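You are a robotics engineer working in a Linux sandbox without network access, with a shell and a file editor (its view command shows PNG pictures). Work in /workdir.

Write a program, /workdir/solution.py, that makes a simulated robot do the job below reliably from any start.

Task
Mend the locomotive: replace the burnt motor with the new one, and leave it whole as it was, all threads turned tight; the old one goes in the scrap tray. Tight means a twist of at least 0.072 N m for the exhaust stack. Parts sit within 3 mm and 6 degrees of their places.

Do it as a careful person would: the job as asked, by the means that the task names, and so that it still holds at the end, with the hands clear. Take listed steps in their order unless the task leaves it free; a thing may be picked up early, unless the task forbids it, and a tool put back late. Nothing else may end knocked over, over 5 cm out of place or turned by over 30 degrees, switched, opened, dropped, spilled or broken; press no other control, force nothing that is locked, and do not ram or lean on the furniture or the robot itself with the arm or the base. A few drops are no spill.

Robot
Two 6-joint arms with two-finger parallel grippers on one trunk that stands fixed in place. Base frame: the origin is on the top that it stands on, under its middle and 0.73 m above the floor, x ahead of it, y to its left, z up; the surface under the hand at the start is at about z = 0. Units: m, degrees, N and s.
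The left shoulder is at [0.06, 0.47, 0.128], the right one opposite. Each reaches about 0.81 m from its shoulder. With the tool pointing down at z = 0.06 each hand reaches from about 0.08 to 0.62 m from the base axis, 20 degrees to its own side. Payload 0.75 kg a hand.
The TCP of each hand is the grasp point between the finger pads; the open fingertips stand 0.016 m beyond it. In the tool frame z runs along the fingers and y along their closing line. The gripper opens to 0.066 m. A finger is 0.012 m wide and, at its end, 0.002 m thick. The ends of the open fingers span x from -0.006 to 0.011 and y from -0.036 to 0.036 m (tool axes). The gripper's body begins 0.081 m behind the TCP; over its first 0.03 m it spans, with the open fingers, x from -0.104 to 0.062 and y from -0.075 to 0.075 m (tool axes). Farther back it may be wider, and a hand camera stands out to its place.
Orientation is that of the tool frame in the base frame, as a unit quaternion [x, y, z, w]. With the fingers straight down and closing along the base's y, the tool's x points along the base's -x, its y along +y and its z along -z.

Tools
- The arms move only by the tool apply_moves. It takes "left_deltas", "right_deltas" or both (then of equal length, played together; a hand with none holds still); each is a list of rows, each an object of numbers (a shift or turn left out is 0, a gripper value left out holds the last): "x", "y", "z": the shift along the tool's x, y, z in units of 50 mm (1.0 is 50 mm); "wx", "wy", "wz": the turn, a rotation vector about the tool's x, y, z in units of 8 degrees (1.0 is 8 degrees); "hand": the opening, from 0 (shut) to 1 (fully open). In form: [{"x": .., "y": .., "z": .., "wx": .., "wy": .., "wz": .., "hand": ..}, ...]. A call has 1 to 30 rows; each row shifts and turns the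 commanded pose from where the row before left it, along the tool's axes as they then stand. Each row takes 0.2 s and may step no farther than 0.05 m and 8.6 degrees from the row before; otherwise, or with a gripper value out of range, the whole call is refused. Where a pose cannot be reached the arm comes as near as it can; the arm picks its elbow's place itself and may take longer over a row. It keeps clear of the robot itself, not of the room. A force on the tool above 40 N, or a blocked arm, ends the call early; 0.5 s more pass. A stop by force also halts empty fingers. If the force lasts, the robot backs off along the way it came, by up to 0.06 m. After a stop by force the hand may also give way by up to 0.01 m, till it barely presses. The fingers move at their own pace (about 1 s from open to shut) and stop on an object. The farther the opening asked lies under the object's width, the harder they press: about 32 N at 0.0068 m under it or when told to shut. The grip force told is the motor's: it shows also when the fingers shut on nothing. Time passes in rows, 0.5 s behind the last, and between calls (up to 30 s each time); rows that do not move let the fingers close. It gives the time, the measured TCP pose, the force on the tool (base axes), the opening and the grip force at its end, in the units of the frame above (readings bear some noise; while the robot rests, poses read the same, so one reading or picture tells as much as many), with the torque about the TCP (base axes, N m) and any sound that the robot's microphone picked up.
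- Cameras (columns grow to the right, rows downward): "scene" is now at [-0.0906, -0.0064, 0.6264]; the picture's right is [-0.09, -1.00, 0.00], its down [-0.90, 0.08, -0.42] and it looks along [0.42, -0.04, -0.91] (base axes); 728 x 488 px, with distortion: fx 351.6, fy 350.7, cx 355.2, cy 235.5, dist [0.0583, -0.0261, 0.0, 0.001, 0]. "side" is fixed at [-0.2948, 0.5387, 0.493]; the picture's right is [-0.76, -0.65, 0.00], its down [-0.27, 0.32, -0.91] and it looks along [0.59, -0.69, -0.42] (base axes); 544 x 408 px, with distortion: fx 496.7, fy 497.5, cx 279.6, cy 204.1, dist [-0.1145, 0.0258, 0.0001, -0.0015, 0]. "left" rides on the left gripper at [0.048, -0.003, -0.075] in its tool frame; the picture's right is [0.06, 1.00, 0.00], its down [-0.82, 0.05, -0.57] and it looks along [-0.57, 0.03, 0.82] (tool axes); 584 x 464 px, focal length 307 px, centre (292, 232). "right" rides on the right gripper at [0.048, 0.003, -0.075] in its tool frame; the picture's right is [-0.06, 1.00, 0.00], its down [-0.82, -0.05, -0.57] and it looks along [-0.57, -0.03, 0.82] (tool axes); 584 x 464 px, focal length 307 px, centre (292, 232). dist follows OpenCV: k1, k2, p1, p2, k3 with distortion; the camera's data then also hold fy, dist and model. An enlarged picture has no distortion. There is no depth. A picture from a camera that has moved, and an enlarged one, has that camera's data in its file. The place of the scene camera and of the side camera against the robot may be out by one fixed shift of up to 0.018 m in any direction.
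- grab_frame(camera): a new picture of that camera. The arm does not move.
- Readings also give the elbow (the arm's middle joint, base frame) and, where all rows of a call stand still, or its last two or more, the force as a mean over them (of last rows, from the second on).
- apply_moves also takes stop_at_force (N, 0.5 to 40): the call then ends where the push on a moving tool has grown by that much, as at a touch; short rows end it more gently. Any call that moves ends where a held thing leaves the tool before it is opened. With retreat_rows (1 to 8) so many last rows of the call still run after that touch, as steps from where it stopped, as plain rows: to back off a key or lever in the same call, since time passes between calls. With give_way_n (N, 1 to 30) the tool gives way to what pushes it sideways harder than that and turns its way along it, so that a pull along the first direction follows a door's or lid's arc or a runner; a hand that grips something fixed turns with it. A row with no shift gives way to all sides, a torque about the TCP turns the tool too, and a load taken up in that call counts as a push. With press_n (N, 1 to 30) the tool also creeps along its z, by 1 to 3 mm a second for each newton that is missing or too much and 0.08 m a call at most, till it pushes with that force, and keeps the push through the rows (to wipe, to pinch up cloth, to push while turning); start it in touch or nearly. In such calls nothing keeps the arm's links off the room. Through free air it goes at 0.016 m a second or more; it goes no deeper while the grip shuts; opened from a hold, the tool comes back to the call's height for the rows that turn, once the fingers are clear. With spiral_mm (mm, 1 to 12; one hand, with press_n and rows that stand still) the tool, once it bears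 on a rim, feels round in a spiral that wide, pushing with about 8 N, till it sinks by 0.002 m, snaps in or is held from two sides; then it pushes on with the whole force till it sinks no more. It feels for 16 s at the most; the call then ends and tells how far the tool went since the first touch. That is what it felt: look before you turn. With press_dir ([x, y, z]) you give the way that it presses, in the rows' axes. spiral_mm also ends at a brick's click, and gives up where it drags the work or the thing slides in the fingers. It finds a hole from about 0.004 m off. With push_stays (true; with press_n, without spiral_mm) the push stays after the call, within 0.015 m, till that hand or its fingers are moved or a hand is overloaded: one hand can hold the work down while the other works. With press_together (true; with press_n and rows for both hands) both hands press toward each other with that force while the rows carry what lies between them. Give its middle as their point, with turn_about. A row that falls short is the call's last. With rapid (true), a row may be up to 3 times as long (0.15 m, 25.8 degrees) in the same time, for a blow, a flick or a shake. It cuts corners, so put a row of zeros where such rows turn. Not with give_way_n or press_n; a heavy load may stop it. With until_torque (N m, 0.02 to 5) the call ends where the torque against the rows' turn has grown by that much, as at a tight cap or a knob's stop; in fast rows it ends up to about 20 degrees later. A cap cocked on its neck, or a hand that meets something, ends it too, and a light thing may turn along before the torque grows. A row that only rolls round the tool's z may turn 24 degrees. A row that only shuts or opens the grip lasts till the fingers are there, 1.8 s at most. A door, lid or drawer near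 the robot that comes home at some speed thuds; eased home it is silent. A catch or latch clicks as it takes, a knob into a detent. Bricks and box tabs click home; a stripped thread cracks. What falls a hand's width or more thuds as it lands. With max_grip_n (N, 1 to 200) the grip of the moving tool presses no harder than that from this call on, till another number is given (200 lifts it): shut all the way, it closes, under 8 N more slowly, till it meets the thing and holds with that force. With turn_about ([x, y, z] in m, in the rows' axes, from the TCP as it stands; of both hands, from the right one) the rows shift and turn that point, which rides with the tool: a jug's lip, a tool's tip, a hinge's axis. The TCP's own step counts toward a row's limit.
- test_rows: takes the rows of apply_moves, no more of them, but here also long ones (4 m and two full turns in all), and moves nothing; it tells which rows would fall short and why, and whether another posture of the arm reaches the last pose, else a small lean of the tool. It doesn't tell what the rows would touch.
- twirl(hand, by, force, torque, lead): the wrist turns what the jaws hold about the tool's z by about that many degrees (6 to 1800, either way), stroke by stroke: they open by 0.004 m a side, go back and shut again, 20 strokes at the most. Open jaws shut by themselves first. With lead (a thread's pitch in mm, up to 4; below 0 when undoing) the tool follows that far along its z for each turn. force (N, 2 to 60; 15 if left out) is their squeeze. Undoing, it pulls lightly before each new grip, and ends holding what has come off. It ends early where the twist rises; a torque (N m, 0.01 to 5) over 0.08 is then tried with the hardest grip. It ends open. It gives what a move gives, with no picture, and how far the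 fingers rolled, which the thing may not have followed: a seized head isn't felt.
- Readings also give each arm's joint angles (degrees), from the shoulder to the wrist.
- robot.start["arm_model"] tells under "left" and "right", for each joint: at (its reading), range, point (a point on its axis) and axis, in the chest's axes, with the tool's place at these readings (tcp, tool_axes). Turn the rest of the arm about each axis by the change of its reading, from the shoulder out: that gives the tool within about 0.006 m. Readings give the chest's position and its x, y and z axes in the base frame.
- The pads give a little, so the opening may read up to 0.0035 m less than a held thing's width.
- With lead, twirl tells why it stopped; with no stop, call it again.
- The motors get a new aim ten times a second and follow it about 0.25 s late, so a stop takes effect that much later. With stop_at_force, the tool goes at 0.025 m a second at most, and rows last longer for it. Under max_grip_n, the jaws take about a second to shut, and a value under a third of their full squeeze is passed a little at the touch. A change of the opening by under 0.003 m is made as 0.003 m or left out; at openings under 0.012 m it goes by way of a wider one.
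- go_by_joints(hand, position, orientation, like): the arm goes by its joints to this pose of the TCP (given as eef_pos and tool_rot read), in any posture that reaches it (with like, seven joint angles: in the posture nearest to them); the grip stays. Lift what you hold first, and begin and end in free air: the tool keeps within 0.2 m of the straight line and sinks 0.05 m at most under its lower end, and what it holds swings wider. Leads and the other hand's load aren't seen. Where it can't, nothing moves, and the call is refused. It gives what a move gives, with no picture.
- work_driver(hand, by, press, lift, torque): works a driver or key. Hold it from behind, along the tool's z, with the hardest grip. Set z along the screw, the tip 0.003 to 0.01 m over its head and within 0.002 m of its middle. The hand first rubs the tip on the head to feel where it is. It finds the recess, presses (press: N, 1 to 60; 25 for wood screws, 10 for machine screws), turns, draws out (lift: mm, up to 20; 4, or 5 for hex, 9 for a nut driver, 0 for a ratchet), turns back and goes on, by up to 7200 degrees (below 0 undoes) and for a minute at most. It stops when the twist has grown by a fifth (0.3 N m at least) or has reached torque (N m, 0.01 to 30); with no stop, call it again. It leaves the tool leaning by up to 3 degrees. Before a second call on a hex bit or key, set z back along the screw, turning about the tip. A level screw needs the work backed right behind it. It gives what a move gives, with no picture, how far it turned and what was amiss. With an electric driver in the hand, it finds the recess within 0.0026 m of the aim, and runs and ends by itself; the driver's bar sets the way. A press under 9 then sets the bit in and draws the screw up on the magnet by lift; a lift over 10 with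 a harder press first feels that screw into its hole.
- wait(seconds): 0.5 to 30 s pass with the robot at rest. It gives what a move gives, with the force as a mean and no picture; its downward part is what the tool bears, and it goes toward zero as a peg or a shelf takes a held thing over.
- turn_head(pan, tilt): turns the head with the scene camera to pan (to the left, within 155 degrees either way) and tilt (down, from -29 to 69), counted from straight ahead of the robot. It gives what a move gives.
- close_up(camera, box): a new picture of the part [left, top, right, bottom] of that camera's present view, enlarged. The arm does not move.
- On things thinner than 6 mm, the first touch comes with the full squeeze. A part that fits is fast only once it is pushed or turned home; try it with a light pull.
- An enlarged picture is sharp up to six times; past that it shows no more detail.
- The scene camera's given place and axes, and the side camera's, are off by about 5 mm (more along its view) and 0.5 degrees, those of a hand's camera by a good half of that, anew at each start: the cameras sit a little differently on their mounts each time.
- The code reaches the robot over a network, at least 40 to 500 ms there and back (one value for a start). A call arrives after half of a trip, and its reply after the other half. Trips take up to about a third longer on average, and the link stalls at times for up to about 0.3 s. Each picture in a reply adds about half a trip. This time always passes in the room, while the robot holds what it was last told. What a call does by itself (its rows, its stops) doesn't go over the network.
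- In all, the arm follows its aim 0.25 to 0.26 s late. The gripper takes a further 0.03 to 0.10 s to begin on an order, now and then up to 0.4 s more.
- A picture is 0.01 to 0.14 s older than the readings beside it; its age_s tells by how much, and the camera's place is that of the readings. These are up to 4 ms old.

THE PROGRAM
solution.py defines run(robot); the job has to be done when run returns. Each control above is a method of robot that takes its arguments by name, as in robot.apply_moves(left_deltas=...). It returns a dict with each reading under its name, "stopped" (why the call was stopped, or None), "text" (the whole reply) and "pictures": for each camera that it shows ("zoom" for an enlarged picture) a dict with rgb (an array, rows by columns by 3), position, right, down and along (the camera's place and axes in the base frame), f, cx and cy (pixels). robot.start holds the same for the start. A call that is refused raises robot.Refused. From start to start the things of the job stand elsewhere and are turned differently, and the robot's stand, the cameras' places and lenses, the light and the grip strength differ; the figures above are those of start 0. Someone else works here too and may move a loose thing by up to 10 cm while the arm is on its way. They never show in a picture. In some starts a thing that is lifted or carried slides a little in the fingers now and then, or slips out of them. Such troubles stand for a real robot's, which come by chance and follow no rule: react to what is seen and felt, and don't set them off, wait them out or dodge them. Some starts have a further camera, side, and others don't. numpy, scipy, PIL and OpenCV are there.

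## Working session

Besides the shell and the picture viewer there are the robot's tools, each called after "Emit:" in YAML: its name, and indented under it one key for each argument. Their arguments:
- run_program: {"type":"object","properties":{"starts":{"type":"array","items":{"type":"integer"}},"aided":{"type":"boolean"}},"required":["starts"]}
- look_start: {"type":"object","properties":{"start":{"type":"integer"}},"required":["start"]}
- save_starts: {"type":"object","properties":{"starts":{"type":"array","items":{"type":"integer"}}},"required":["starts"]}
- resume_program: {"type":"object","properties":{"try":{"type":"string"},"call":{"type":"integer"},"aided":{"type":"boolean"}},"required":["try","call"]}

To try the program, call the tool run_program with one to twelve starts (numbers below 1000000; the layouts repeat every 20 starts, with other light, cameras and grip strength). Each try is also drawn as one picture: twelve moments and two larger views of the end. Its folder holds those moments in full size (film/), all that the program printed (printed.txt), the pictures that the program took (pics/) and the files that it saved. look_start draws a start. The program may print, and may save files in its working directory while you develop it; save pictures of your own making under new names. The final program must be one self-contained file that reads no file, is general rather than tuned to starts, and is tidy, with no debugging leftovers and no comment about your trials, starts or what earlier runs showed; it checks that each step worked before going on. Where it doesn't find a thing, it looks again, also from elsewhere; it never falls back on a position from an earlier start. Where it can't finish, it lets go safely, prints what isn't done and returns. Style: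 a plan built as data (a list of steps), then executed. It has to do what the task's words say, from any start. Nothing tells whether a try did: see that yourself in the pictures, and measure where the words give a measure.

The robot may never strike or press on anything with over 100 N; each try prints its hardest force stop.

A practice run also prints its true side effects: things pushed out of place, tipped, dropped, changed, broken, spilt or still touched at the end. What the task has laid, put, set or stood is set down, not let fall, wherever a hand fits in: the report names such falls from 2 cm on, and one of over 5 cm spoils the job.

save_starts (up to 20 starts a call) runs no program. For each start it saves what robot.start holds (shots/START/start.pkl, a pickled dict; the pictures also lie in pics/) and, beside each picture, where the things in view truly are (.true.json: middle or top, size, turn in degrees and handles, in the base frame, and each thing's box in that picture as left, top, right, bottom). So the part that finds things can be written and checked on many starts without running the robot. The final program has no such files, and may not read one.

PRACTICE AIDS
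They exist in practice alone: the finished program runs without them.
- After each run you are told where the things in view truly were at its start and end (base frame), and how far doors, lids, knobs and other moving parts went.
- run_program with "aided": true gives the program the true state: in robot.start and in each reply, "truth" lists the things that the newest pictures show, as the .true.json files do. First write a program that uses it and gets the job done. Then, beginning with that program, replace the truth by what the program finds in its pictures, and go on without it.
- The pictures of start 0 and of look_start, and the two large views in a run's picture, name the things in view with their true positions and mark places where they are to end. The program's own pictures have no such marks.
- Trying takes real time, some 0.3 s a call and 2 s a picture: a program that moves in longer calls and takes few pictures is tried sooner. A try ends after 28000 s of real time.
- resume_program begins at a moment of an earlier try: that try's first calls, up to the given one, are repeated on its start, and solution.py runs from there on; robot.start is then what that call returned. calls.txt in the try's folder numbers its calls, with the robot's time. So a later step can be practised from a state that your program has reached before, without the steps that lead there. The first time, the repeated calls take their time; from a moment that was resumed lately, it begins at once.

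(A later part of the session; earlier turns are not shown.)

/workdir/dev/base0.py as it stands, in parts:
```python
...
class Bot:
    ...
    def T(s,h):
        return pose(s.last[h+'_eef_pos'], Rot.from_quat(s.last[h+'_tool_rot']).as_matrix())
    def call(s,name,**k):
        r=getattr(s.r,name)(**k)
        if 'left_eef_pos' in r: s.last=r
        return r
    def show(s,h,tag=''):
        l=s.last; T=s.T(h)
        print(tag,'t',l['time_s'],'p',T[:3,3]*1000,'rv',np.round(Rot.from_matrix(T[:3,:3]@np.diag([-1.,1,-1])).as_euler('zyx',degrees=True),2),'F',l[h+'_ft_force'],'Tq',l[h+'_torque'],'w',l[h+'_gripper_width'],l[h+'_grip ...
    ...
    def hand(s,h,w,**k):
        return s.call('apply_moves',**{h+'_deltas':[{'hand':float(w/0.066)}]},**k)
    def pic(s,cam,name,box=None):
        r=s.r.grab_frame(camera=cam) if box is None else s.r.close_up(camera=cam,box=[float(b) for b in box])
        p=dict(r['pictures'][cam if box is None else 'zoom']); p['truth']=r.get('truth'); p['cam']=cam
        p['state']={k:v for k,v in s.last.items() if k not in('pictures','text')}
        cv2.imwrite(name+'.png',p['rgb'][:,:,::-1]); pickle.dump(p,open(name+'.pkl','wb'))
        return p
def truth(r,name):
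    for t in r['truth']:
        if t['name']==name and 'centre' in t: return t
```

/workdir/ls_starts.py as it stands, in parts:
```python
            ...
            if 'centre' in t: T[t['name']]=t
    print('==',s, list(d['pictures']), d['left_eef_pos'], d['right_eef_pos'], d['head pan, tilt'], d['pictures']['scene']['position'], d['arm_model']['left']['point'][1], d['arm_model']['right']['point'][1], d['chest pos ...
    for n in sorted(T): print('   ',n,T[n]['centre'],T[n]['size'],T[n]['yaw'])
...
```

```bash
cd /workdir; sed -e 's/Tq.*w 0.066//' -e 's/None//' runs/003_start12/printed.txt | head -72 | cut -c1-150; cat > dev/mont.py <<'E'
import sys,cv2,numpy as np
def mont(files,cols,out='/workdir/pics/v.png',w=None):
    ims=[cv2.imread(f) if isinstance(f,str) else f for f in files]
    w=w or max(i.shape[1] for i in ims)
    ims=[cv2.resize(i,(w,int(i.shape[0]*w/i.shape[1])),interpolation=cv2.INTER_AREA) for i in ims]
    h=max(i.shape[0] for i in ims)
    ims=[cv2.copyMakeBorder(i,0,h-i.shape[0],0,0,cv2.BORDER_CONSTANT) for i in ims]
    while len(ims)%cols: ims.append(np.zeros_like(ims[0]))
    cv2.imwrite(out,np.vstack([np.hstack(ims[i:i+cols]) for i in range(0,len(ims),cols)]))
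if __name__=='__main__':
    mont(sys.argv[3:],int(sys.argv[1]),w=int(sys.argv[2]) or None)
E
cd runs/003_start12; python3 ../../dev/mont.py 2 0 open0.png open20.png open00.png a0.png s0.png d0.png
```

```text
 t 1.3 p [ 296.2 -295.7  287. ] rv [ 0.12  0.23 -0.23] F [-2.2, -1.2, -2.1] Tq [0.0, -0.06, -0.03] w 0.0399 0.0 J [36.4, -11.4, 0.0, 91.3, 0.0, 100.5,
 t 2.5 p [ 296.2 -295.6  287.1] rv [ 0.12  0.23 -0.23] F [-2.0, -0.4, -1.7] Tq [-0.01, -0.06, 0.0] w 0.0201 0.0 J [36.4, -11.4, 0.0, 91.2, 0.0, 100.5,
 t 3.8 p [ 296.3 -295.6  287.1] rv [ 0.12  0.23 -0.23] F [-1.6, -2.3, -2.0] Tq [0.01, -0.04, -0.01] w 0.0 25.9 J [36.4, -11.4, 0.0, 91.2, 0.0, 100.5, 
 t 5.7 p [ 296.3 -295.6  287.2] rv [ 0.12  0.23 -0.23] F [-1.1, -2.3, -2.3]  0.1 J [36.4, -11.3, 0.0, 91.2, 0.0, 100.5, 36.3] 
[[-0.4067 -0.9135  0.      0.2096]
 [-0.9135  0.4067  0.     -0.0938]
 [ 0.      0.     -1.      0.2   ]
 [ 0.      0.      0.      1.    ]]
go t 8.3 p [210.  -96.9 200.5] rv [65.35 -0.19 -0.29] F [-2.8, -7.3, -2.0]  0.1 J [68.2, 8.5, 0.0, 84.5, -0.2, 87.2, 2.9] 
go t 9.1 p [210.4 -93.9 200.1] rv [66.17 -0.06 -0.1 ] F [-3.0, -7.6, -3.1]  0.0 J [68.3, 9.0, 0.0, 83.9, -0.1, 87.2, 2.0] 
go t 10.0 p [210.1 -93.3 199.9] rv [66.33 -0.06 -0.1 ] F [-3.3, -7.8, -3.3]  0.1 J [68.3, 9.1, 0.0, 83.8, -0.1, 87.2, 2.0] 
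go t 10.8 p [209.4 -92.7 200. ] rv [66.17  0.   -0.  ] F [-1.6, -5.6, -1.3]  0.1 J [68.4, 9.1, 0.0, 83.8, 0.0, 87.2, 2.1] 
x1 t 12.4 p [209.4 -92.2 200. ] rv [66.33 -0.03  0.16] F [0.7, 2.9, 3.6]  0.0 J [68.4, 9.1, 0.0, 83.7, 0.0, 87.1, 2.1] 
x1 t 13.3 p [209.1 -92.2 199.6] rv [66.17  0.   -0.  ] F [2.5, 4.1, 2.6]  0.0 J [68.5, 9.1, 0.0, 83.8, 0.0, 87.1, 2.2] 
x1 t 14.4 p [208.3 -93.5 197.6] rv [66.17  0.13 -0.22] F [1.7, 5.2, 2.8]  0.0 J [68.5, 9.1, 0.0, 84.2, 0.0, 87.1, 2.2] 
x1 t 15.2 p [207.9 -94.2 196.2] rv [66.33  0.2  -0.54] F [2.2, 6.7, 2.5]  0.0 J [68.5, 9.1, 0.0, 84.5, 0.0, 87.0, 2.2] 
x1 t 16.3 p [207.7 -94.5 195.7] rv [66.33  0.2  -0.54] F [2.4, 4.4, 2.5]  0.1 J [68.5, 9.1, 0.0, 84.6, 0.1, 86.9, 2.2] 
x1 t 17.2 p [207.2 -95.4 194.2] rv [66.18  0.42 -0.82] F [2.6, 6.9, 4.0]  0.1 J [68.5, 9.1, 0.0, 84.9, 0.1, 86.9, 2.2] 
x1 t 18.3 p [206.9 -96.2 192.7] rv [66.33  0.36 -0.92] F [3.9, 8.8, 4.2]  0.0 J [68.5, 9.1, 0.0, 85.2, 0.1, 86.8, 2.2] 
x1 t 19.1 p [206.9 -96.7 192. ] rv [66.34  0.49 -1.14] F [2.3, 9.0, 3.0]  0.0 J [68.5, 9.1, 0.0, 85.4, 0.1, 86.8, 2.2] 
x-1 t 20.2 p [206.8 -96.8 192. ] rv [66.34  0.49 -1.14] F [3.3, 7.5, 1.9]  0.1 J [68.5, 9.1, 0.0, 85.4, 0.1, 86.7, 2.2] 
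x-1 t 21.1 p [206.7 -96.9 192. ] rv [66.34  0.45 -0.98] F [1.2, 2.7, 0.9]  0.0 J [68.5, 9.0, 0.0, 85.4, 0.1, 86.7, 2.2] 
x-1 t 22.2 p [206.7 -96.8 192.1] rv [66.34  0.45 -0.98] F [-0.5, -1.1, -3.0]  0.1 J [68.5, 9.0, 0.0, 85.4, 0.1, 86.7, 2.2] 
x-1 t 23.0 p [206.8 -96.1 193. ] rv [66.33  0.42 -0.82] F [-1.4, -4.0, -4.1]  0.0 J [68.5, 9.0, 0.0, 85.2, 0.1, 86.7, 2.2] 
x-1 t 24.1 p [207.  -95.4 194.1] rv [66.33  0.29 -0.6 ] F [-1.9, -5.1, -4.2]  0.0 J [68.5, 9.0, 0.0, 85.0, 0.1, 86.7, 2.2] 
x-1 t 24.9 p [207.5 -94.2 195.3] rv [66.33  0.26 -0.44] F [-1.0, -6.9, -3.7]  0.0 J [68.5, 9.0, 0.0, 84.8, 0.1, 86.7, 2.2] 
x-1 t 26.0 p [207.8 -93.4 197.2] rv [66.33  0.19 -0.13] F [-2.6, -6.8, -4.0]  0.1 J [68.5, 9.0, 0.0, 84.5, 0.1, 86.7, 2.2] 
x-1 t 26.9 p [208.1 -92.3 198.1] rv [66.33  0.06  0.1 ] F [-3.5, -8.6, -4.1]  0.2 J [68.5, 9.0, 0.0, 84.3, 0.1, 86.7, 2.2] 
y1 t 28.0 p [208.1 -92.1 198.3] rv [66.33  0.06  0.1 ] F [-2.0, -5.7, -3.0]  0.0 J [68.6, 9.0, 0.0, 84.2, 0.1, 86.7, 2.2] 
y1 t 28.9 p [207.  -91.7 198.4] rv [66.33  0.06  0.1 ] F [-2.4, -5.8, -3.8]  0.0 J [68.7, 9.0, 0.0, 84.2, 0.1, 86.7, 2.4] 
y1 t 30.0 p [206.  -91.4 198.6] rv [66.33  0.06  0.1 ] F [-1.7, -6.7, -3.3]  0.1 J [68.9, 9.1, 0.0, 84.1, 0.1, 86.8, 2.5] 
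y1 t 30.8 p [204.9 -90.8 198.8] rv [66.33  0.06  0.1 ] F [-2.0, -6.6, -3.0]  0.0 J [69.0, 9.1, 0.0, 84.1, 0.1, 86.8, 2.7] 
y1 t 31.9 p [204.6 -90.7 198.9] rv [66.33  0.06  0.1 ] F [-2.1, -8.9, -4.8]  0.1 J [69.1, 9.1, 0.0, 84.0, 0.1, 86.8, 2.7] 
y1 t 32.8 p [203.7 -90.  199.1] rv [66.33  0.06  0.1 ] F [-1.7, -4.3, -1.0]  0.0 J [69.3, 9.1, 0.0, 84.0, 0.1, 86.8, 2.9] 
y1 t 33.9 p [202.3 -89.4 199. ] rv [66.33  0.06  0.1 ] F [-1.7, -4.8, -1.4]  0.0 J [69.4, 9.1, 0.0, 84.0, 0.1, 86.8, 3.1] 
y1 t 34.7 p [201.3 -89.1 199. ] rv [66.33  0.06  0.1 ] F [-2.1, -6.2, -3.4]  0.0 J [69.6, 9.1, 0.0, 83.9, 0.1, 86.9, 3.2] 
y-1 t 35.8 p [201.3 -89.  199.1] rv [66.33  0.06  0.1 ] F [-1.1, -3.9, -0.7]  0.1 J [69.6, 9.1, 0.0, 83.9, 0.1, 86.9, 3.3] 
y-1 t 36.6 p [201.4 -89.  199.1] rv [66.33  0.06  0.1 ] F [-1.4, -4.1, -0.7]  0.0 J [69.6, 9.2, 0.0, 83.9, 0.1, 86.9, 3.3] 
y-1 t 37.8 p [201.9 -88.9 199.1] rv [66.33  0.06  0.1 ] F [-2.5, -5.0, -1.4]  0.0 J [69.5, 9.2, 0.0, 83.9, 0.1, 86.9, 3.2] 
y-1 t 38.6 p [202.5 -89.2 199.4] rv [66.33  0.06  0.1 ] F [-0.7, -1.3, 0.5]  0.1 J [69.4, 9.2, 0.0, 83.9, 0.1, 86.9, 3.1] 
y-1 t 39.7 p [204.3 -90.  199.1] rv [66.33  0.06  0.1 ] F [-0.9, -2.2, -0.6]  0.1 J [69.2, 9.2, 0.0, 83.9, 0.1, 86.9, 2.8] 
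y-1 t 40.6 p [204.9 -90.2 199.2] rv [66.33  0.06  0.1 ] F [-1.4, -3.8, -2.0]  0.2 J [69.1, 9.2, 0.0, 83.9, 0.1, 86.9, 2.7] 
y-1 t 41.6 p [205.6 -90.4 199.3] rv [66.33  0.06  0.1 ] F [-3.2, -7.1, -3.3]  0.2 J [69.0, 9.2, 0.0, 83.8, 0.1, 86.9, 2.7] 
y-1 t 42.5 p [206.5 -90.6 199.4] rv [66.33  0.06  0.1 ] F [-2.4, -2.7, -1.2]  0.0 J [68.9, 9.2, 0.0, 83.8, 0.1, 86.9, 2.5] 
z1 t 43.6 p [207.1 -90.8 199.2] rv [66.17  0.06  0.1 ] F [-0.3, 2.1, 2.0]  0.0 J [68.7, 9.2, 0.0, 83.8, 0.1, 86.9, 2.4] 
z1 t 44.5 p [207.2 -90.7 199. ] rv [66.17  0.06  0.1 ] F [-0.1, -0.6, 1.9]  0.1 J [68.7, 9.2, 0.0, 83.8, 0.1, 86.9, 2.4] 
z1 t 45.5 p [207.3 -90.7 198.8] rv [66.17  0.06  0.1 ] F [0.0, 1.7, 2.5]  0.1 J [68.7, 9.2, 0.0, 83.9, 0.1, 86.8, 2.4] 
z1 t 46.4 p [207.5 -90.4 198.3] rv [66.17 -0.07  0.32] F [0.5, 2.3, 3.2]  0.1 J [68.7, 9.2, 0.0, 83.9, 0.1, 86.6, 2.4] 
z1 t 47.5 p [207.4 -90.6 196.4] rv [66.17  0.03  0.25] F [-0.6, 2.6, 3.9]  0.1 J [68.7, 9.2, 0.0, 84.3, 0.1, 86.3, 2.4] 
z1 t 48.3 p [207.4 -90.9 194.9] rv [66.17  0.03  0.25] F [1.2, 2.2, 3.9]  0.0 J [68.7, 9.3, 0.0, 84.6, 0.1, 86.1, 2.4] 
z1 t 49.4 p [207.5 -90.7 194.5] rv [66.17  0.03  0.25] F [1.7, 1.0, 4.3]  0.1 J [68.7, 9.3, 0.0, 84.6, 0.1, 86.0, 2.4] 
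z1 t 50.3 p [207.4 -90.8 192.7] rv [66.17  0.06  0.1 ] F [2.0, 3.0, 4.6]  0.0 J [68.7, 9.3, 0.0, 85.0, 0.1, 85.7, 2.4] 
z-1 t 51.4 p [207.4 -90.8 192.5] rv [66.17  0.06  0.1 ] F [-1.9, -2.7, -0.9]  0.1 J [68.7, 9.3, 0.0, 85.0, 0.1, 85.7, 2.4] 
z-1 t 52.2 p [207.5 -90.8 192.5] rv [66.17  0.06  0.1 ] F [-2.8, -4.8, -1.8]  0.0 J [68.7, 9.3, 0.0, 85.0, 0.1, 85.7, 2.4] 
z-1 t 53.3 p [207.4 -91.1 192.6] rv [66.17  0.06  0.1 ] F [-3.5, -7.2, -4.4]  0.0 J [68.7, 9.3, 0.0, 84.9, 0.1, 85.8, 2.4] 
z-1 t 54.2 p [207.4 -91.3 193.1] rv [66.17  0.1  -0.06] F [-2.7, -6.5, -4.5]  0.0 J [68.7, 9.3, 0.0, 84.8, 0.1, 86.0, 2.4] 
z-1 t 55.3 p [207.3 -91.6 193.2] rv [66.17  0.1  -0.06] F [-3.6, -6.1, -4.5]  0.1 J [68.7, 9.3, 0.0, 84.8, 0.1, 86.1, 2.4] 
z-1 t 56.1 p [207.2 -92.  194. ] rv [66.17  0.19 -0.13] F [-2.6, -6.6, -4.4]  0.0 J [68.7, 9.3, 0.0, 84.6, 0.1, 86.3, 2.4] 
z-1 t 57.2 p [207.5 -91.5 195.5] rv [66.17  0.1  -0.06] F [-3.9, -7.0, -5.3]  0.1 J [68.7, 9.3, 0.0, 84.3, 0.1, 86.5, 2.4] 
z-1 t 58.1 p [207.5 -91.7 195.7] rv [66.17  0.19 -0.13] F [-2.0, -6.0, -4.3]  0.0 J [68.7, 9.3, 0.0, 84.2, 0.1, 86.6, 2.4] 
wx1 t 59.2 p [208.4 -91.9 196.3] rv [66.17 -0.35 -0.32] F [-0.1, -3.7, -2.0]  0.2 J [68.7, 9.3, 0.0, 84.2, -0.4, 86.7, 2.5] 
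wx1 t 60.0 p [208.4 -91.8 196.4] rv [66.17 -0.44 -0.26] F [-0.9, -3.2, -1.4]  0.1 J [68.8, 9.3, 0.0, 84.2, -0.5, 86.7, 2.5] 
wx1 t 61.1 p [207.9 -91.5 196.5] rv [66.33 -0.89 -0.52] F [-0.5, -2.2, -2.3]  0.0 J [69.2, 9.3, 0.0, 84.1, -1.1, 86.7, 2.9] 
wx1 t 62.0 p [208.1 -91.5 196.6] rv [66.32 -1.52 -0.65] F [-0.1, -2.0, -1.0]  0.1 J [69.4, 9.4, 0.0, 84.1, -1.7, 86.7, 3.1] 
wx1 t 63.0 p [208.4 -91.5 196.8] rv [66.31 -2.12 -0.94] F [0.0, -2.3, -0.3]  0.1 J [69.7, 9.4, 0.0, 84.1, -2.3, 86.7, 3.4] 
wx1 t 63.9 p [208.3 -91.3 196.9] rv [65.8  -2.66 -1.15] F [0.0, -0.8, -0.5]  0.1 J [70.0, 9.4, 0.0, 84.1, -2.9, 86.7, 4.3] 
wx-1 t 65.0 p [208.  -91.2 197. ] rv [65.8  -2.59 -1.05] F [-0.5, -2.1, -2.6]  0.0 J [70.0, 9.4, 0.0, 84.1, -2.8, 86.7, 4.3] 
wx-1 t 65.8 p [207.  -91.3 196.9] rv [66.32 -2.06 -0.85] F [-2.7, -6.1, -3.3]  0.0 J [69.8, 9.4, 0.0, 84.1, -2.1, 86.8, 3.6] 
wx-1 t 66.9 p [207.1 -91.3 197. ] rv [66.32 -1.27 -0.68] F [-0.4, 1.2, 1.9]  0.1 J [69.5, 9.4, 0.0, 84.0, -1.4, 86.8, 3.2] 
wx-1 t 67.8 p [207.2 -91.3 197. ] rv [66.32 -1.27 -0.68] F [-0.3, 0.8, 0.7]  0.0 J [69.5, 9.4, 0.0, 84.0, -1.4, 86.8, 3.2] 
wx-1 t 68.9 p [207.3 -91.3 196.9] rv [66.33 -0.66 -0.39] F [-1.2, -2.0, -0.7]  0.0 J [69.1, 9.4, 0.0, 84.0, -0.6, 86.8, 2.7] 
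wx-1 t 69.7 p [207.4 -91.3 197. ] rv [66.33  0.1  -0.06] F [-2.1, -2.5, -1.0]  0.1 J [68.7, 9.3, 0.0, 84.0, 0.1, 86.7, 2.3] 
```

View /workdir/pics/v.png

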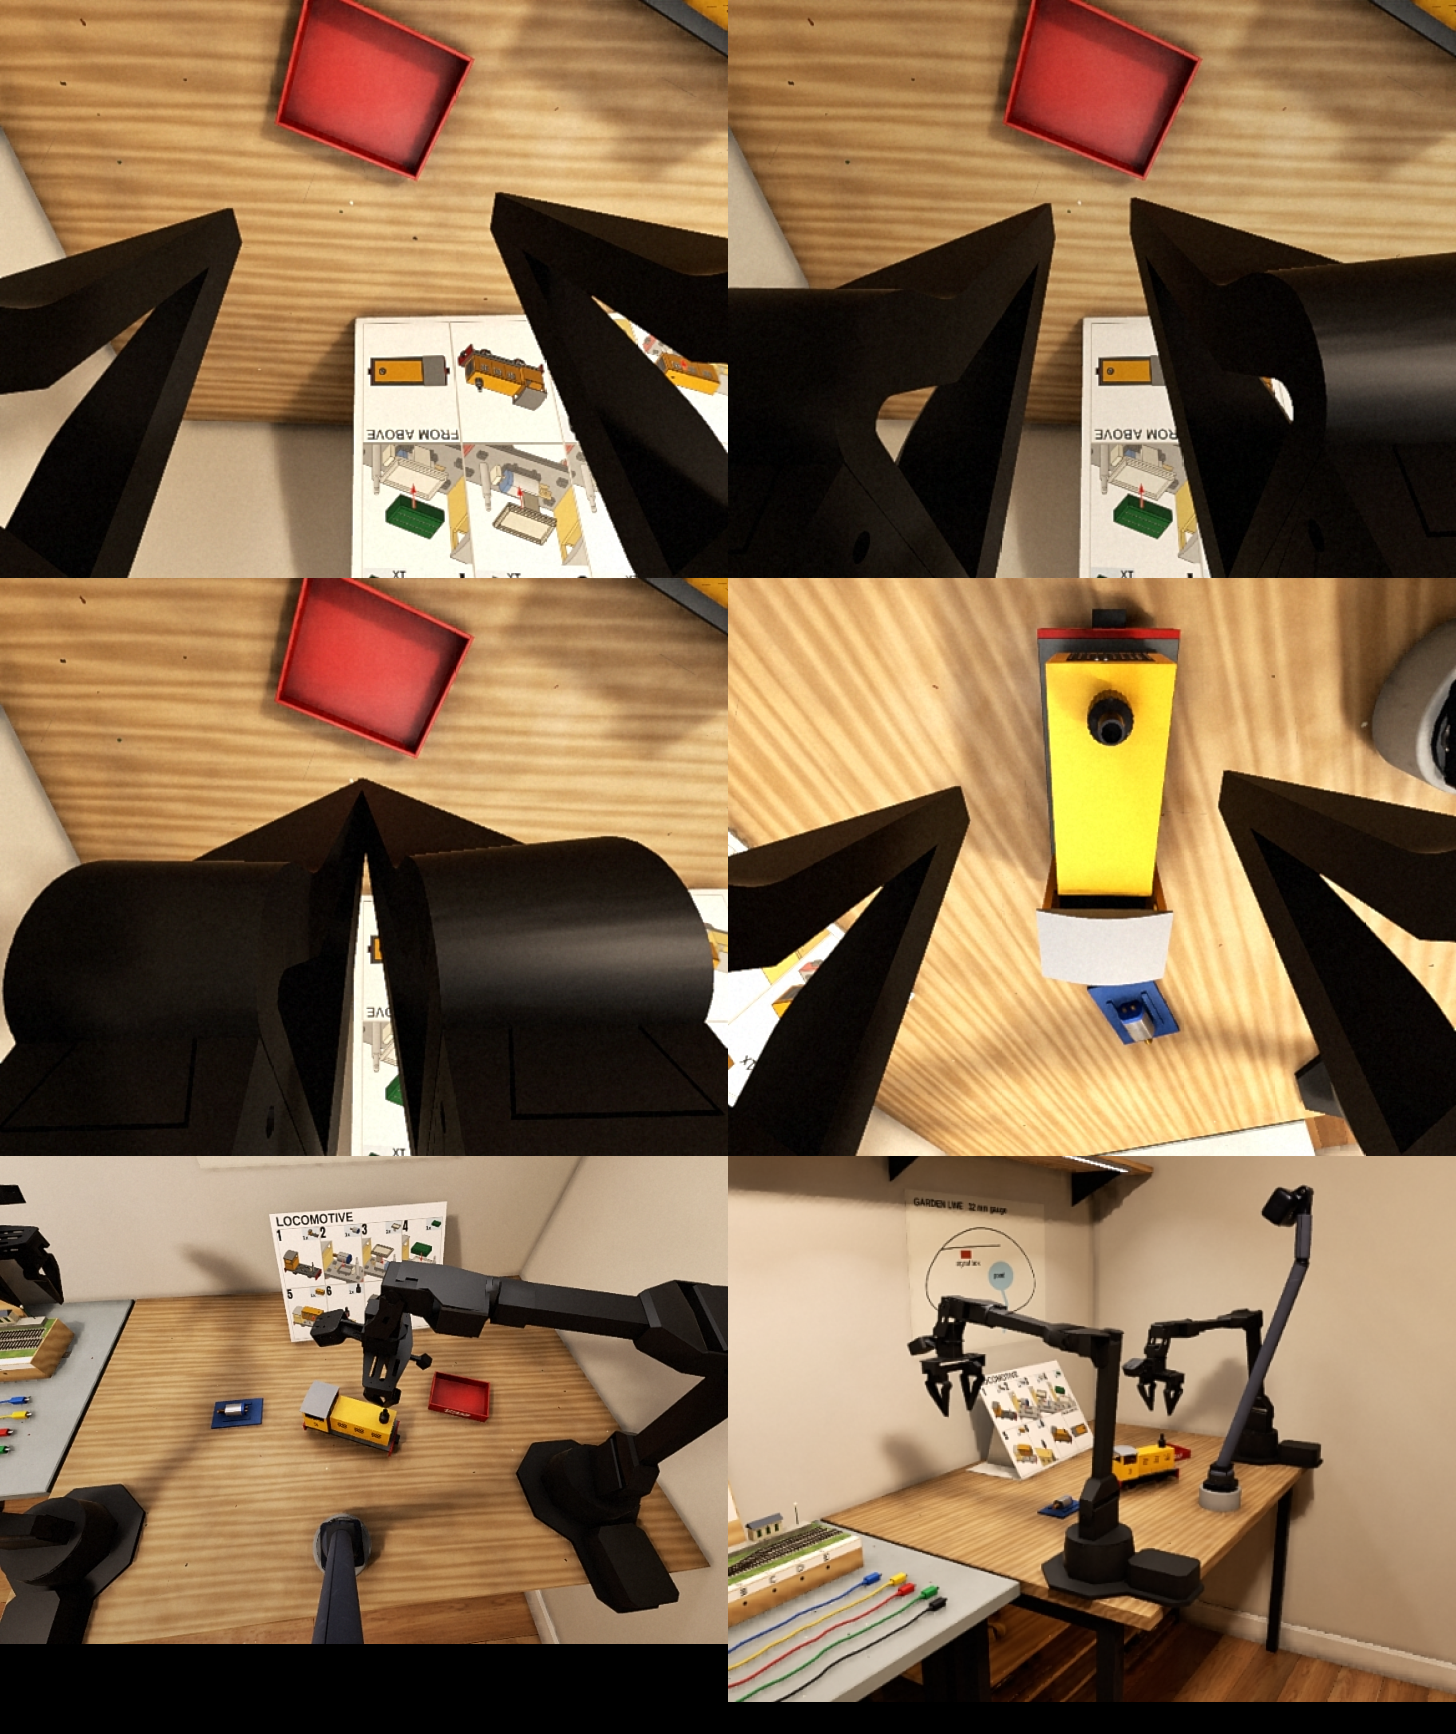

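```bash
cd /workdir/dev; cat > vis0.py <<'E'
import numpy as np, cv2, pickle
from scipy.spatial import ConvexHull
from scipy.spatial.transform import Rotation as Rot
np.set_printoptions(precision=4, suppress=True, linewidth=160)
def pose(p=(0,0,0), R=None):
    T=np.eye(4); T[:3,3]=p
    if R is not None: T[:3,:3]=R
    return T
def rz(deg): return Rot.from_euler('z',deg,degrees=True).as_matrix()
def down(yaw): return rz(yaw)@np.diag([-1.,1,-1])
inv=np.linalg.inv
def apply(T,P): return np.asarray(P)@T[:3,:3].T+T[:3,3]
def twist(v): return pose(v[:3],Rot.from_rotvec(v[3:]).as_matrix())
def untwist(T): return np.r_[T[:3,3],Rot.from_matrix(T[:3,:3]).as_rotvec()]
def pr(T): return np.round(np.r_[T[:3,3]*1000,Rot.from_matrix(T[:3,:3]).as_euler('xyz',degrees=True)],2)
def boxp(x0,x1,y0,y1,z0,z1): return np.array([[x,y,z] for x in(x0,x1) for y in (y0,y1) for z in (z0,z1)],float)
def cylp(cx,cy,r,z0,z1,n=24,r1=None):
    a=np.arange(n)*2*np.pi/n; r1=r if r1 is None else r1
    return np.vstack([np.c_[cx+r*np.cos(a),cy+r*np.sin(a),np.full(n,z0)],np.c_[cx+r1*np.cos(a),cy+r1*np.sin(a),np.full(n,z1)]])
class Model:
    """convex solids, in mm"""
    def __init__(s,solids):
        s.V=np.vstack(solids)/1000; planes=[];E=[];s.first=[];off=0; s.sid=[]
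        for k,P in enumerate(solids):
            h=ConvexHull(P/1000); key={}; fid=[]
            s.first.append(len(planes))
            for eq in h.equations:
                kk=tuple(np.round(eq*[1,1,1,100],4)+0.0)
                if kk not in key: key[kk]=len(planes); planes.append(eq)
                fid.append(key[kk])
            for i,(tri,nb) in enumerate(zip(h.simplices,h.neighbors)):
                for j in range(3):
                    if nb[j]>i and fid[nb[j]]!=fid[i]:
                        a,b=np.delete(tri,j); E.append((a+off,b+off,fid[i],fid[nb[j]])); s.sid.append(k)
            off+=len(P)
        s.planes=np.array(planes); s.E=np.array(E); s.first=np.array(s.first); s.sid=np.array(s.sid)
        s.sharp=(s.planes[s.E[:,2],:3]*s.planes[s.E[:,3],:3]).sum(1)<np.cos(np.radians(28))
    def hides(s,eye,P,grow=-0.00015):
        n=s.planes[:,:3]; d0=n@eye+s.planes[:,3]-grow; dd=(P-eye)@n.T
        with np.errstate(divide='ignore',invalid='ignore'): t=-d0/dd
        lo=np.maximum.reduceat(np.where(dd<0,t,np.where((dd==0)&(d0>0),np.inf,0)),s.first,axis=1)
        hi=np.minimum.reduceat(np.where(dd>0,t,1),s.first,axis=1)
        return (np.maximum(lo,0)<np.minimum(hi,1)).any(1)
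    def samples(s,eye,f,gap):
        front=s.planes[:,:3]@eye+s.planes[:,3]>0
        a,b=front[s.E[:,2]],front[s.E[:,3]]
        idx=np.flatnonzero((a!=b)|(a&b&s.sharp))
        A,B=s.V[s.E[idx,0]]-eye,s.V[s.E[idx,1]]-eye
        L=np.linalg.norm(A/np.linalg.norm(A,axis=1)[:,None]-B/np.linalg.norm(B,axis=1)[:,None],axis=1)*f/gap
        cum=np.r_[0,np.cumsum(L)]; u=np.arange(0.5,cum[-1]); k=np.searchsorted(cum,u)-1
        e=idx[k]; t=(u-cum[k])/L[k]
        ok=~s.hides(eye,s.at(e,t)[0])
        return e[ok],t[ok]
    def at(s,e,t,V=None):
        V=s.V if V is None else V
        A,B=V[s.E[e,0]],V[s.E[e,1]]
        D=B-A
        return A+D*t[:,None],D/np.linalg.norm(D,axis=1)[:,None]
class View:
    def __init__(s,p):
        s.p=p; rgb=p['rgb']; s.f,s.cx,s.cy=p['f'],p['cx']-0.5,p['cy']-0.5
        if p.get('dist') is not None:
            K=np.array([[s.f,0,s.cx],[0,p['fy'],s.cy],[0,0,1]]); K2=np.array([[s.f,0,s.cx],[0,s.f,s.cy],[0,0,1]])
            rgb=cv2.undistort(rgb,K,np.array(p['dist']),None,K2)
        s.rgb=rgb; s.h,s.w=rgb.shape[:2]
        R=Rot.from_matrix(np.c_[p['right'],p['down'],p['along']]).as_matrix()
        s.T=pose(p['position'],R)
        s.img=cv2.GaussianBlur(rgb.astype(np.float32),(0,0),0.7)
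    def proj(s,C): return C[:,:2]/np.maximum(C[:,2:],1e-3)*s.f+[s.cx,s.cy]
    def rays(s,uv): return np.c_[(np.atleast_2d(uv)-[s.cx,s.cy])/s.f,np.ones(len(np.atleast_2d(uv)))]
    def normals(s,C,D):
        uv=s.proj(C); t=s.proj(C+D*1e-4)-uv; t/=np.linalg.norm(t,axis=1)[:,None]+1e-12
        return uv,np.c_[-t[:,1],t[:,0]]
    def search(s,uv,n,R):
        o=np.arange(-R-1,R+1.01,0.5); t=np.c_[n[:,1],-n[:,0]]; prof=0
        for k in (-2,-1,0,1,2):
            q=(uv+k*t)[:,None,:]+o[None,:,None]*n[:,None,:]
            prof=prof+cv2.remap(s.img,q[...,0].astype(np.float32),q[...,1].astype(np.float32),cv2.INTER_LINEAR,borderMode=cv2.BORDER_REPLICATE)/5
        g=np.linalg.norm(prof[:,2:]-prof[:,:-2],axis=2); o=o[1:-1]
        m=np.linalg.norm(prof[:,1:-1],axis=2)
        peak=(g[:,1:-1]>=g[:,:-2])&(g[:,1:-1]>g[:,2:])
        rel=g/(m+60)
        sc=np.where(peak,np.minimum(rel[:,1:-1],0.08)*np.exp(-0.5*(o[1:-1]/(0.6*R))**2),0)
        i=sc.argmax(1)+1; r=np.arange(len(uv))
        a,b,c=g[r,i-1],g[r,i],g[r,i+1]
        d=o[i]+0.5*np.clip(0.5*(a-c)/np.minimum(a-2*b+c,-1e-6),-1,1)
        w=np.clip((rel[r,i]-0.015)/0.04,0,1)*(sc.max(1)>0)
        return d,w
def visible(v,m,T,occ=(),gap=4):
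    eye=inv(T)[:3,3]; e,t=m.samples(eye,v.f,gap); P,D=m.at(e,t); C=apply(T,P); uv=v.proj(C)
    ok=(C[:,2]>0.01)&(uv[:,0]>3)&(uv[:,0]<v.w-4)&(uv[:,1]>3)&(uv[:,1]<v.h-4)
    for om,oT,grow in occ:
        Ti=inv(oT); ok&=~om.hides(Ti[:3,3],apply(Ti,C),grow)
    return e[ok],t[ok]
def fit(v,m,T,occ=(),radii=(16,10,6,4,3,2,2),prior=(0.02,0.2)):
    T0=T.copy(); c=m.V.mean(0)
    for R in radii:
        e,t=visible(v,m,T,occ); P,D=m.at(e,t)
        uv,n=v.normals(apply(T,P),D@T[:3,:3].T); d,w=v.search(uv,n,R); q=uv+d[:,None]*n
        for it in range(6):
            C=apply(T,P); r=((v.proj(C)-q)*n).sum(1)
            g=np.c_[n*v.f/C[:,2:],-(n*C[:,:2]).sum(1)*v.f/C[:,2]**2]@T[:3,:3]
            J=np.c_[g,np.cross(P,g)]
            sg=max(0.5,R*0.35*0.8**it); W=w/(1+(r/sg)**2)**2/(sg*sg*8)
            L=np.diag(1/np.repeat(prior,3)**2)
            H=J.T@(J*W[:,None])+L
            T=T@twist(-np.linalg.solve(H,J.T@(W*r)+L@untwist(inv(T0)@T)))
    good=(w>0.3)&(abs(r)<1)
    return T,good.mean(),np.sqrt(np.mean(r[good]**2))
def draw(v,items,z=2,occ=(),im=None,gap=3):
    if im is None: im=cv2.resize(v.rgb[:,:,::-1],None,fx=z,fy=z,interpolation=cv2.INTER_CUBIC)
    for k,(m,T) in enumerate(items):
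        oc=list(occ)+[(mm,TT,-0.00015) for j,(mm,TT) in enumerate(items) if j!=k]
        e,t=visible(v,m,T,oc,gap); uv=(v.proj(apply(T,m.at(e,t)[0]))+0.5)*z-0.5
        col=[(255,0,255),(255,255,0),(0,255,0),(0,0,255),(255,128,0),(0,255,255)][k%6]
        for a in np.round(uv).astype(int): im[a[1],a[0]]=col
    return im
def load(f): return View(pickle.load(open(f,'rb')))
def toolT(st,h): return pose(st[h+'_eef_pos'],Rot.from_quat(st[h+'_tool_rot']).as_matrix())
E
cat > t1.py <<'E'
from vis0 import *
import glob
m=Model([boxp(-36,88,-28,28,38,92)])
st=Model([cylp(68,0,10,92,112),cylp(68,0,5.5,112,128)])
TL=pose([0.234,-0.039,0],rz(-114))
v=load('../runs/003_start12/a0.pkl')
T=inv(v.T)@TL
im0=draw(v,[(m,T),(st,T)],1)
T,g,r=fit(v,m,T,[(st,T,0.001)],radii=(30,20,16,10,6,4,3,2,2))
print(g,r,pr(v.T@T))
im=draw(v,[(m,T),(st,T)],2)
cv2.imwrite('../pics/v.png',im)
E=TL@inv(T)@inv(v.T)
print('tool err',pr(inv(toolT(v.p['state'],'right'))@E@toolT(v.p['state'],'right')))
for f in sorted(glob.glob('../runs/003_start12/m*.pkl')):
    v=load(f); T=inv(E@v.T)@TL
    T,g,r=fit(v,m,T,[(st,T,0.001)])
    E=TL@inv(T)@inv(v.T); Tt=toolT(v.p['state'],'right')
    print(f[-7:],round(g,2),round(r,2),pr(inv(Tt)@E@Tt),v.p['state']['right_joint angles'])
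E
python3 t1.py
```

```text
0.7911392405063291 0.3292897594944582 [ 227.04  -38.75   11.41   -1.6    -1.   -116.85]
tool err [ 0.34 -4.02 12.25  1.65 -0.92 -2.88]
m00.pkl 0.78 0.33 [-0.17 -4.56 11.36  1.45 -0.53 -2.9 ] [68.5, 9.1, 0.0, 83.8, 0.0, 87.1, 2.2]
m01.pkl 0.76 0.34 [-1.61 -5.98 11.11  0.72 -0.14 -2.95] [68.5, 9.1, 0.0, 84.5, 0.0, 87.0, 2.2]
m02.pkl 0.77 0.36 [-1.87 -9.27 10.51 -1.1  -0.06 -3.07] [68.5, 9.1, 0.0, 84.9, 0.1, 86.9, 2.2]
m03.pkl 0.79 0.24 [-5.02 -6.14  7.98  0.91  1.8  -3.31] [68.5, 9.1, 0.0, 85.4, 0.1, 86.8, 2.2]
m04.pkl 0.79 0.25 [-5.25 -6.44  7.86  0.74  1.93 -3.34] [68.5, 9.0, 0.0, 85.4, 0.1, 86.7, 2.2]
m05.pkl 0.79 0.34 [ -2.74 -11.02   9.75  -2.04   0.13  -3.22] [68.5, 9.0, 0.0, 85.2, 0.1, 86.7, 2.2]
m06.pkl 0.77 0.42 [ -0.73 -13.14  10.63  -3.15  -0.87  -3.29] [68.5, 9.0, 0.0, 84.8, 0.1, 86.7, 2.2]
m07.pkl 0.77 0.43 [  0.19 -13.92  11.35  -3.54  -1.16  -3.34] [68.5, 9.0, 0.0, 84.3, 0.1, 86.7, 2.2]
m08.pkl 0.73 0.39 [  0.6  -13.9   11.87  -3.06  -1.33  -3.82] [68.7, 9.0, 0.0, 84.2, 0.1, 86.7, 2.4]
m09.pkl 0.77 0.36 [  0.45 -15.19  11.23  -3.46  -1.38  -3.76] [69.0, 9.1, 0.0, 84.1, 0.1, 86.8, 2.7]
m10.pkl 0.74 0.36 [  0.7  -14.95  11.74  -3.03  -1.29  -3.93] [69.3, 9.1, 0.0, 84.0, 0.1, 86.8, 2.9]
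m11.pkl 0.77 0.36 [ 0.24 -9.3  11.83  0.23 -0.94 -3.  ] [69.6, 9.1, 0.0, 83.9, 0.1, 86.9, 3.2]
m12.pkl 0.75 0.4 [-0.4  -8.34 10.86  0.86 -0.41 -3.11] [69.6, 9.2, 0.0, 83.9, 0.1, 86.9, 3.3]
m13.pkl 0.77 0.34 [ 0.42 -6.59 12.64  1.62 -1.06 -2.85] [69.4, 9.2, 0.0, 83.9, 0.1, 86.9, 3.1]
m14.pkl 0.81 0.4 [ 0.57 -8.58 12.44  0.53 -1.11 -3.96] [69.1, 9.2, 0.0, 83.9, 0.1, 86.9, 2.7]
m15.pkl 0.76 0.35 [ 0.51 -8.22 12.14  0.47 -1.08 -3.9 ] [68.9, 9.2, 0.0, 83.8, 0.1, 86.9, 2.5]
m16.pkl 0.75 0.35 [ 0.85 -7.69 12.81  0.64 -1.31 -3.91] [68.7, 9.2, 0.0, 83.8, 0.1, 86.9, 2.4]
m17.pkl 0.71 0.36 [ 0.64 -8.26 12.35  0.27 -1.18 -3.86] [68.7, 9.2, 0.0, 83.9, 0.1, 86.6, 2.4]
m18.pkl 0.67 0.26 [ 0.43 -9.16 12.33 -0.14 -1.07 -3.88] [68.7, 9.3, 0.0, 84.6, 0.1, 86.1, 2.4]
m19.pkl 0.62 0.32 [-0.51 -9.19 11.26 -0.31 -0.63 -3.86] [68.7, 9.3, 0.0, 85.0, 0.1, 85.7, 2.4]
m20.pkl 0.7 0.35 [  0.72 -16.59  11.38  -4.96  -1.7   -3.7 ] [68.7, 9.3, 0.0, 85.0, 0.1, 85.7, 2.4]
m21.pkl 0.7 0.41 [ -0.   -16.6   10.97  -5.04  -1.39  -3.66] [68.7, 9.3, 0.0, 84.8, 0.1, 86.0, 2.4]
m22.pkl 0.73 0.43 [  0.31 -16.06  10.31  -4.76  -1.37  -3.14] [68.7, 9.3, 0.0, 84.6, 0.1, 86.3, 2.4]
m23.pkl 0.71 0.35 [  0.48 -15.41  10.7   -4.56  -1.37  -2.77] [68.7, 9.3, 0.0, 84.2, 0.1, 86.6, 2.4]
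m24.pkl 0.74 0.39 [  1.51 -15.82  11.26  -4.36  -1.81  -3.7 ] [68.8, 9.3, 0.0, 84.2, -0.5, 86.7, 2.5]
m25.pkl 0.79 0.42 [  1.   -15.79  11.21  -4.24  -1.57  -3.62] [69.4, 9.4, 0.0, 84.1, -1.7, 86.7, 3.1]
m26.pkl 0.74 0.4 [  0.96 -14.64  12.61  -3.34  -1.77  -3.79] [70.0, 9.4, 0.0, 84.1, -2.9, 86.7, 4.3]
m27.pkl 0.79 0.39 [  0.3  -10.53  12.58  -0.62  -1.31  -3.93] [69.8, 9.4, 0.0, 84.1, -2.1, 86.8, 3.6]
m28.pkl 0.75 0.38 [ 0.5  -5.54 12.24  1.69 -1.02 -2.76] [69.5, 9.4, 0.0, 84.0, -1.4, 86.8, 3.2]
m29.pkl 0.69 0.3 [ 0.81 -9.1  12.42 -0.24 -1.27 -3.81] [68.7, 9.3, 0.0, 84.0, 0.1, 86.7, 2.3]
m30.pkl 0.72 0.31 [ 0.55 -7.96 12.36  0.4  -1.06 -3.76] [68.7, 9.4, 0.0, 83.7, 0.2, 87.4, 2.3]
m31.pkl 0.76 0.33 [ 1.44 -8.71 13.08  0.11 -1.68 -3.75] [68.6, 10.2, 0.0, 82.4, 0.2, 89.1, 2.3]
m32.pkl 0.78 0.36 [ 1.74 -9.   12.83 -0.15 -1.72 -3.78] [68.6, 10.5, 0.0, 82.0, 0.2, 89.8, 2.3]
m33.pkl 0.73 0.34 [ 1.99 -9.19 13.19 -0.24 -1.89 -3.74] [68.6, 10.5, 0.0, 81.9, 0.1, 89.6, 2.3]
m34.pkl 0.72 0.38 [  2.16 -11.82  12.46  -1.81  -2.07  -3.89] [68.6, 10.6, 0.0, 82.6, 0.1, 88.4, 2.3]
m35.pkl 0.72 0.37 [  1.79 -14.79  10.73  -4.53  -1.92  -2.67] [68.6, 10.5, 0.0, 83.5, 0.1, 87.3, 2.3]
m36.pkl 0.74 0.43 [  1.9  -20.15   9.99  -7.26  -1.93  -2.66] [68.6, 10.5, 0.0, 83.6, 0.1, 87.2, 3.4]
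m37.pkl 0.73 0.4 [  1.28 -21.01   9.31  -7.54  -1.77  -2.76] [68.6, 10.4, 0.0, 83.6, 0.1, 87.2, 4.0]
m38.pkl 0.75 0.44 [  1.05 -20.63   9.72  -7.32  -1.67  -2.74] [68.6, 10.4, 0.0, 83.6, 0.1, 87.2, 5.3]
m39.pkl 0.76 0.4 [  1.14 -20.43   9.44  -7.17  -1.71  -2.78] [68.6, 10.4, 0.0, 83.6, 0.1, 87.2, 4.6]
m40.pkl 0.75 0.39 [  1.34 -21.02   9.6   -7.55  -1.78  -2.71] [68.6, 10.3, 0.0, 83.6, 0.1, 87.1, 3.8]
m41.pkl 0.74 0.41 [  2.47 -19.87   9.41  -6.95  -2.12  -2.58] [68.6, 10.3, 0.0, 83.8, 0.1, 86.8, 2.7]
```

View /workdir/pics/v.png

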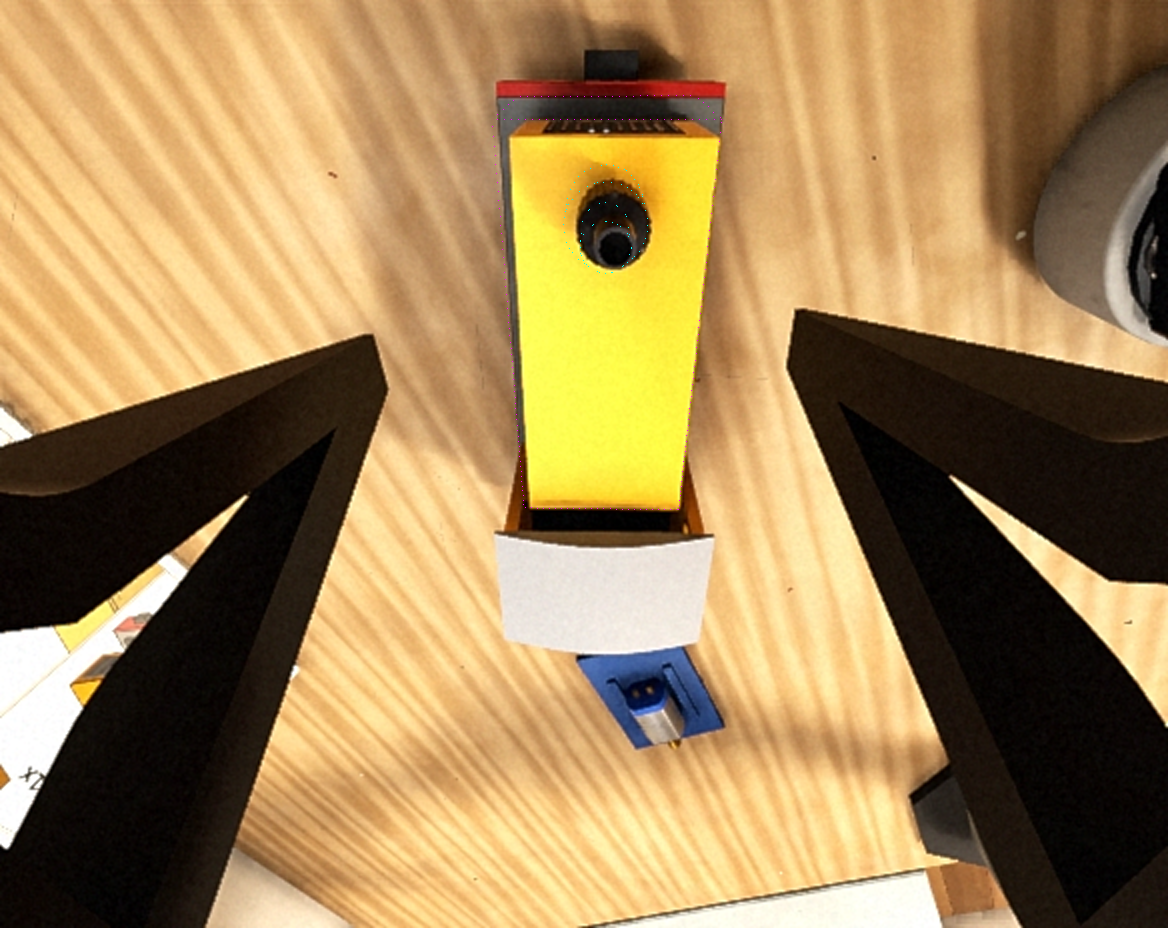

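```bash
cd /workdir/dev; cat >> base0.py <<'E'
def campose(h):
    sg=1 if h=='right' else -1
    r=np.array([-0.0595*sg,0.998,0]); a=np.array([-0.57,-0.034*sg,0.821]); a/=np.linalg.norm(a); r-=a*(a@r); r/=np.linalg.norm(r)
    return pose([0.048,0.003*sg,-0.075],np.c_[r,np.cross(a,r),a])
def viewpose(h,target,yaw,tilt,dist,row=110):
    R=down(yaw)@Rot.from_euler('y',-tilt,degrees=True).as_matrix()
    C=campose(h); ray=C[:3,:3]@np.array([0,(row-232)/307,1]); ray/=np.linalg.norm(ray)
    return pose(np.array(target)-R@(C[:3,3]+ray*dist),R)
def orbit(b,h,target,name,views,dist,half=140):
    for i,(yaw,tilt) in enumerate(views):
        B=viewpose(h,target,yaw,tilt,dist)
        try:
            r=b.call('go_by_joints',hand=h,position=B[:3,3].tolist(),orientation=Rot.from_matrix(B[:3,:3]).as_quat().tolist())
        except b.r.Refused as e:
            print('refused',yaw,tilt,e); continue
        b.show(h,f'{name}{i}')
        b.pic(h,f'{name}{i}',[292-half,max(0,110-half*0.8),292+half,max(0,110-half*0.8)+half*1.59])
E
cat > e2.py <<'E'
def run(robot):
    b=Bot(robot); h='right'
    L=truth(robot.start,'diesel locomotive'); c=np.array(L['centre']); c[2]=0; yaw=L['yaw']
    TL=pose(c,rz(yaw))
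    for w in (66,50,36,20,8):
        b.hand(h,w/1000); b.show(h)
        b.pic(h,f'f{w}'); 
        b.pic(h,f'fl{w}',[292-w*1.6-60,130,292-w*1.6+40,210]); b.pic(h,f'fr{w}',[292+w*1.6-40,130,292+w*1.6+60,210])
    b.hand(h,0.066)
    orbit(b,h,c+[0,0,0.05],'o',[(70,0),(110,0),(160,0),(160,30),(200,10),(120,35),(70,35),(20,0),(20,35),(-20,0),(-20,25),(-70,0)],0.33)
    print(b.call('test_rows',right_deltas=[{'x':8},{'wz':30}])['text'])
E
cat base0.py e2.py > ../solution.py; cat > t2.py <<'E'
import pickle,numpy as np
from vis0 import *
for h in ('left','right'):
    Cs=[]
    for s in range(20):
        d=pickle.load(open(f'../shots/{s}/start.pkl','rb'))
        A=d['arm_model'][h]; T=pose(d[h+'_eef_pos'],Rot.from_quat(d[h+'_tool_rot']).as_matrix())
        Cs.append(inv(T)@View(d['pictures'][h]).T)
    print(np.mean(Cs,0), np.std([c[:3,3] for c in Cs],0), pr(np.mean(Cs,0)))
print([round(pickle.load(open(f'../shots/{s}/start.pkl','rb'))['pictures']['right']['f']) for s in range(20)])
print([round(pickle.load(open(f'../shots/{s}/start.pkl','rb'))['pictures']['scene']['f']) for s in range(20)])
E
python3 t2.py
```

```text
[[ 0.0595 -0.8167 -0.5741  0.0475]
 [ 0.9982  0.0486  0.0342 -0.0029]
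 [-0.0001 -0.5751  0.8181 -0.0751]
 [ 0.      0.      0.      1.    ]] [0.0006 0.0006 0.0001] [ 47.49  -2.9  -75.11 -35.1    0.    86.59]
[[-0.0603 -0.817  -0.5735  0.0476]
 [ 0.9982 -0.0494 -0.0345  0.0028]
 [-0.0002 -0.5746  0.8185 -0.0755]
 [ 0.      0.      0.      1.    ]] [0.0003 0.0003 0.0001] [ 47.56   2.84 -75.46 -35.07   0.01  93.46]
[307, 307, 307, 307, 307, 307, 307, 307, 307, 307, 307, 307, 307, 307, 307, 307, 307, 307, 307, 307]
[352, 296, 291, 296, 322, 322, 324, 376, 301, 363, 299, 384, 300, 344, 342, 356, 332, 328, 302, 365]
```

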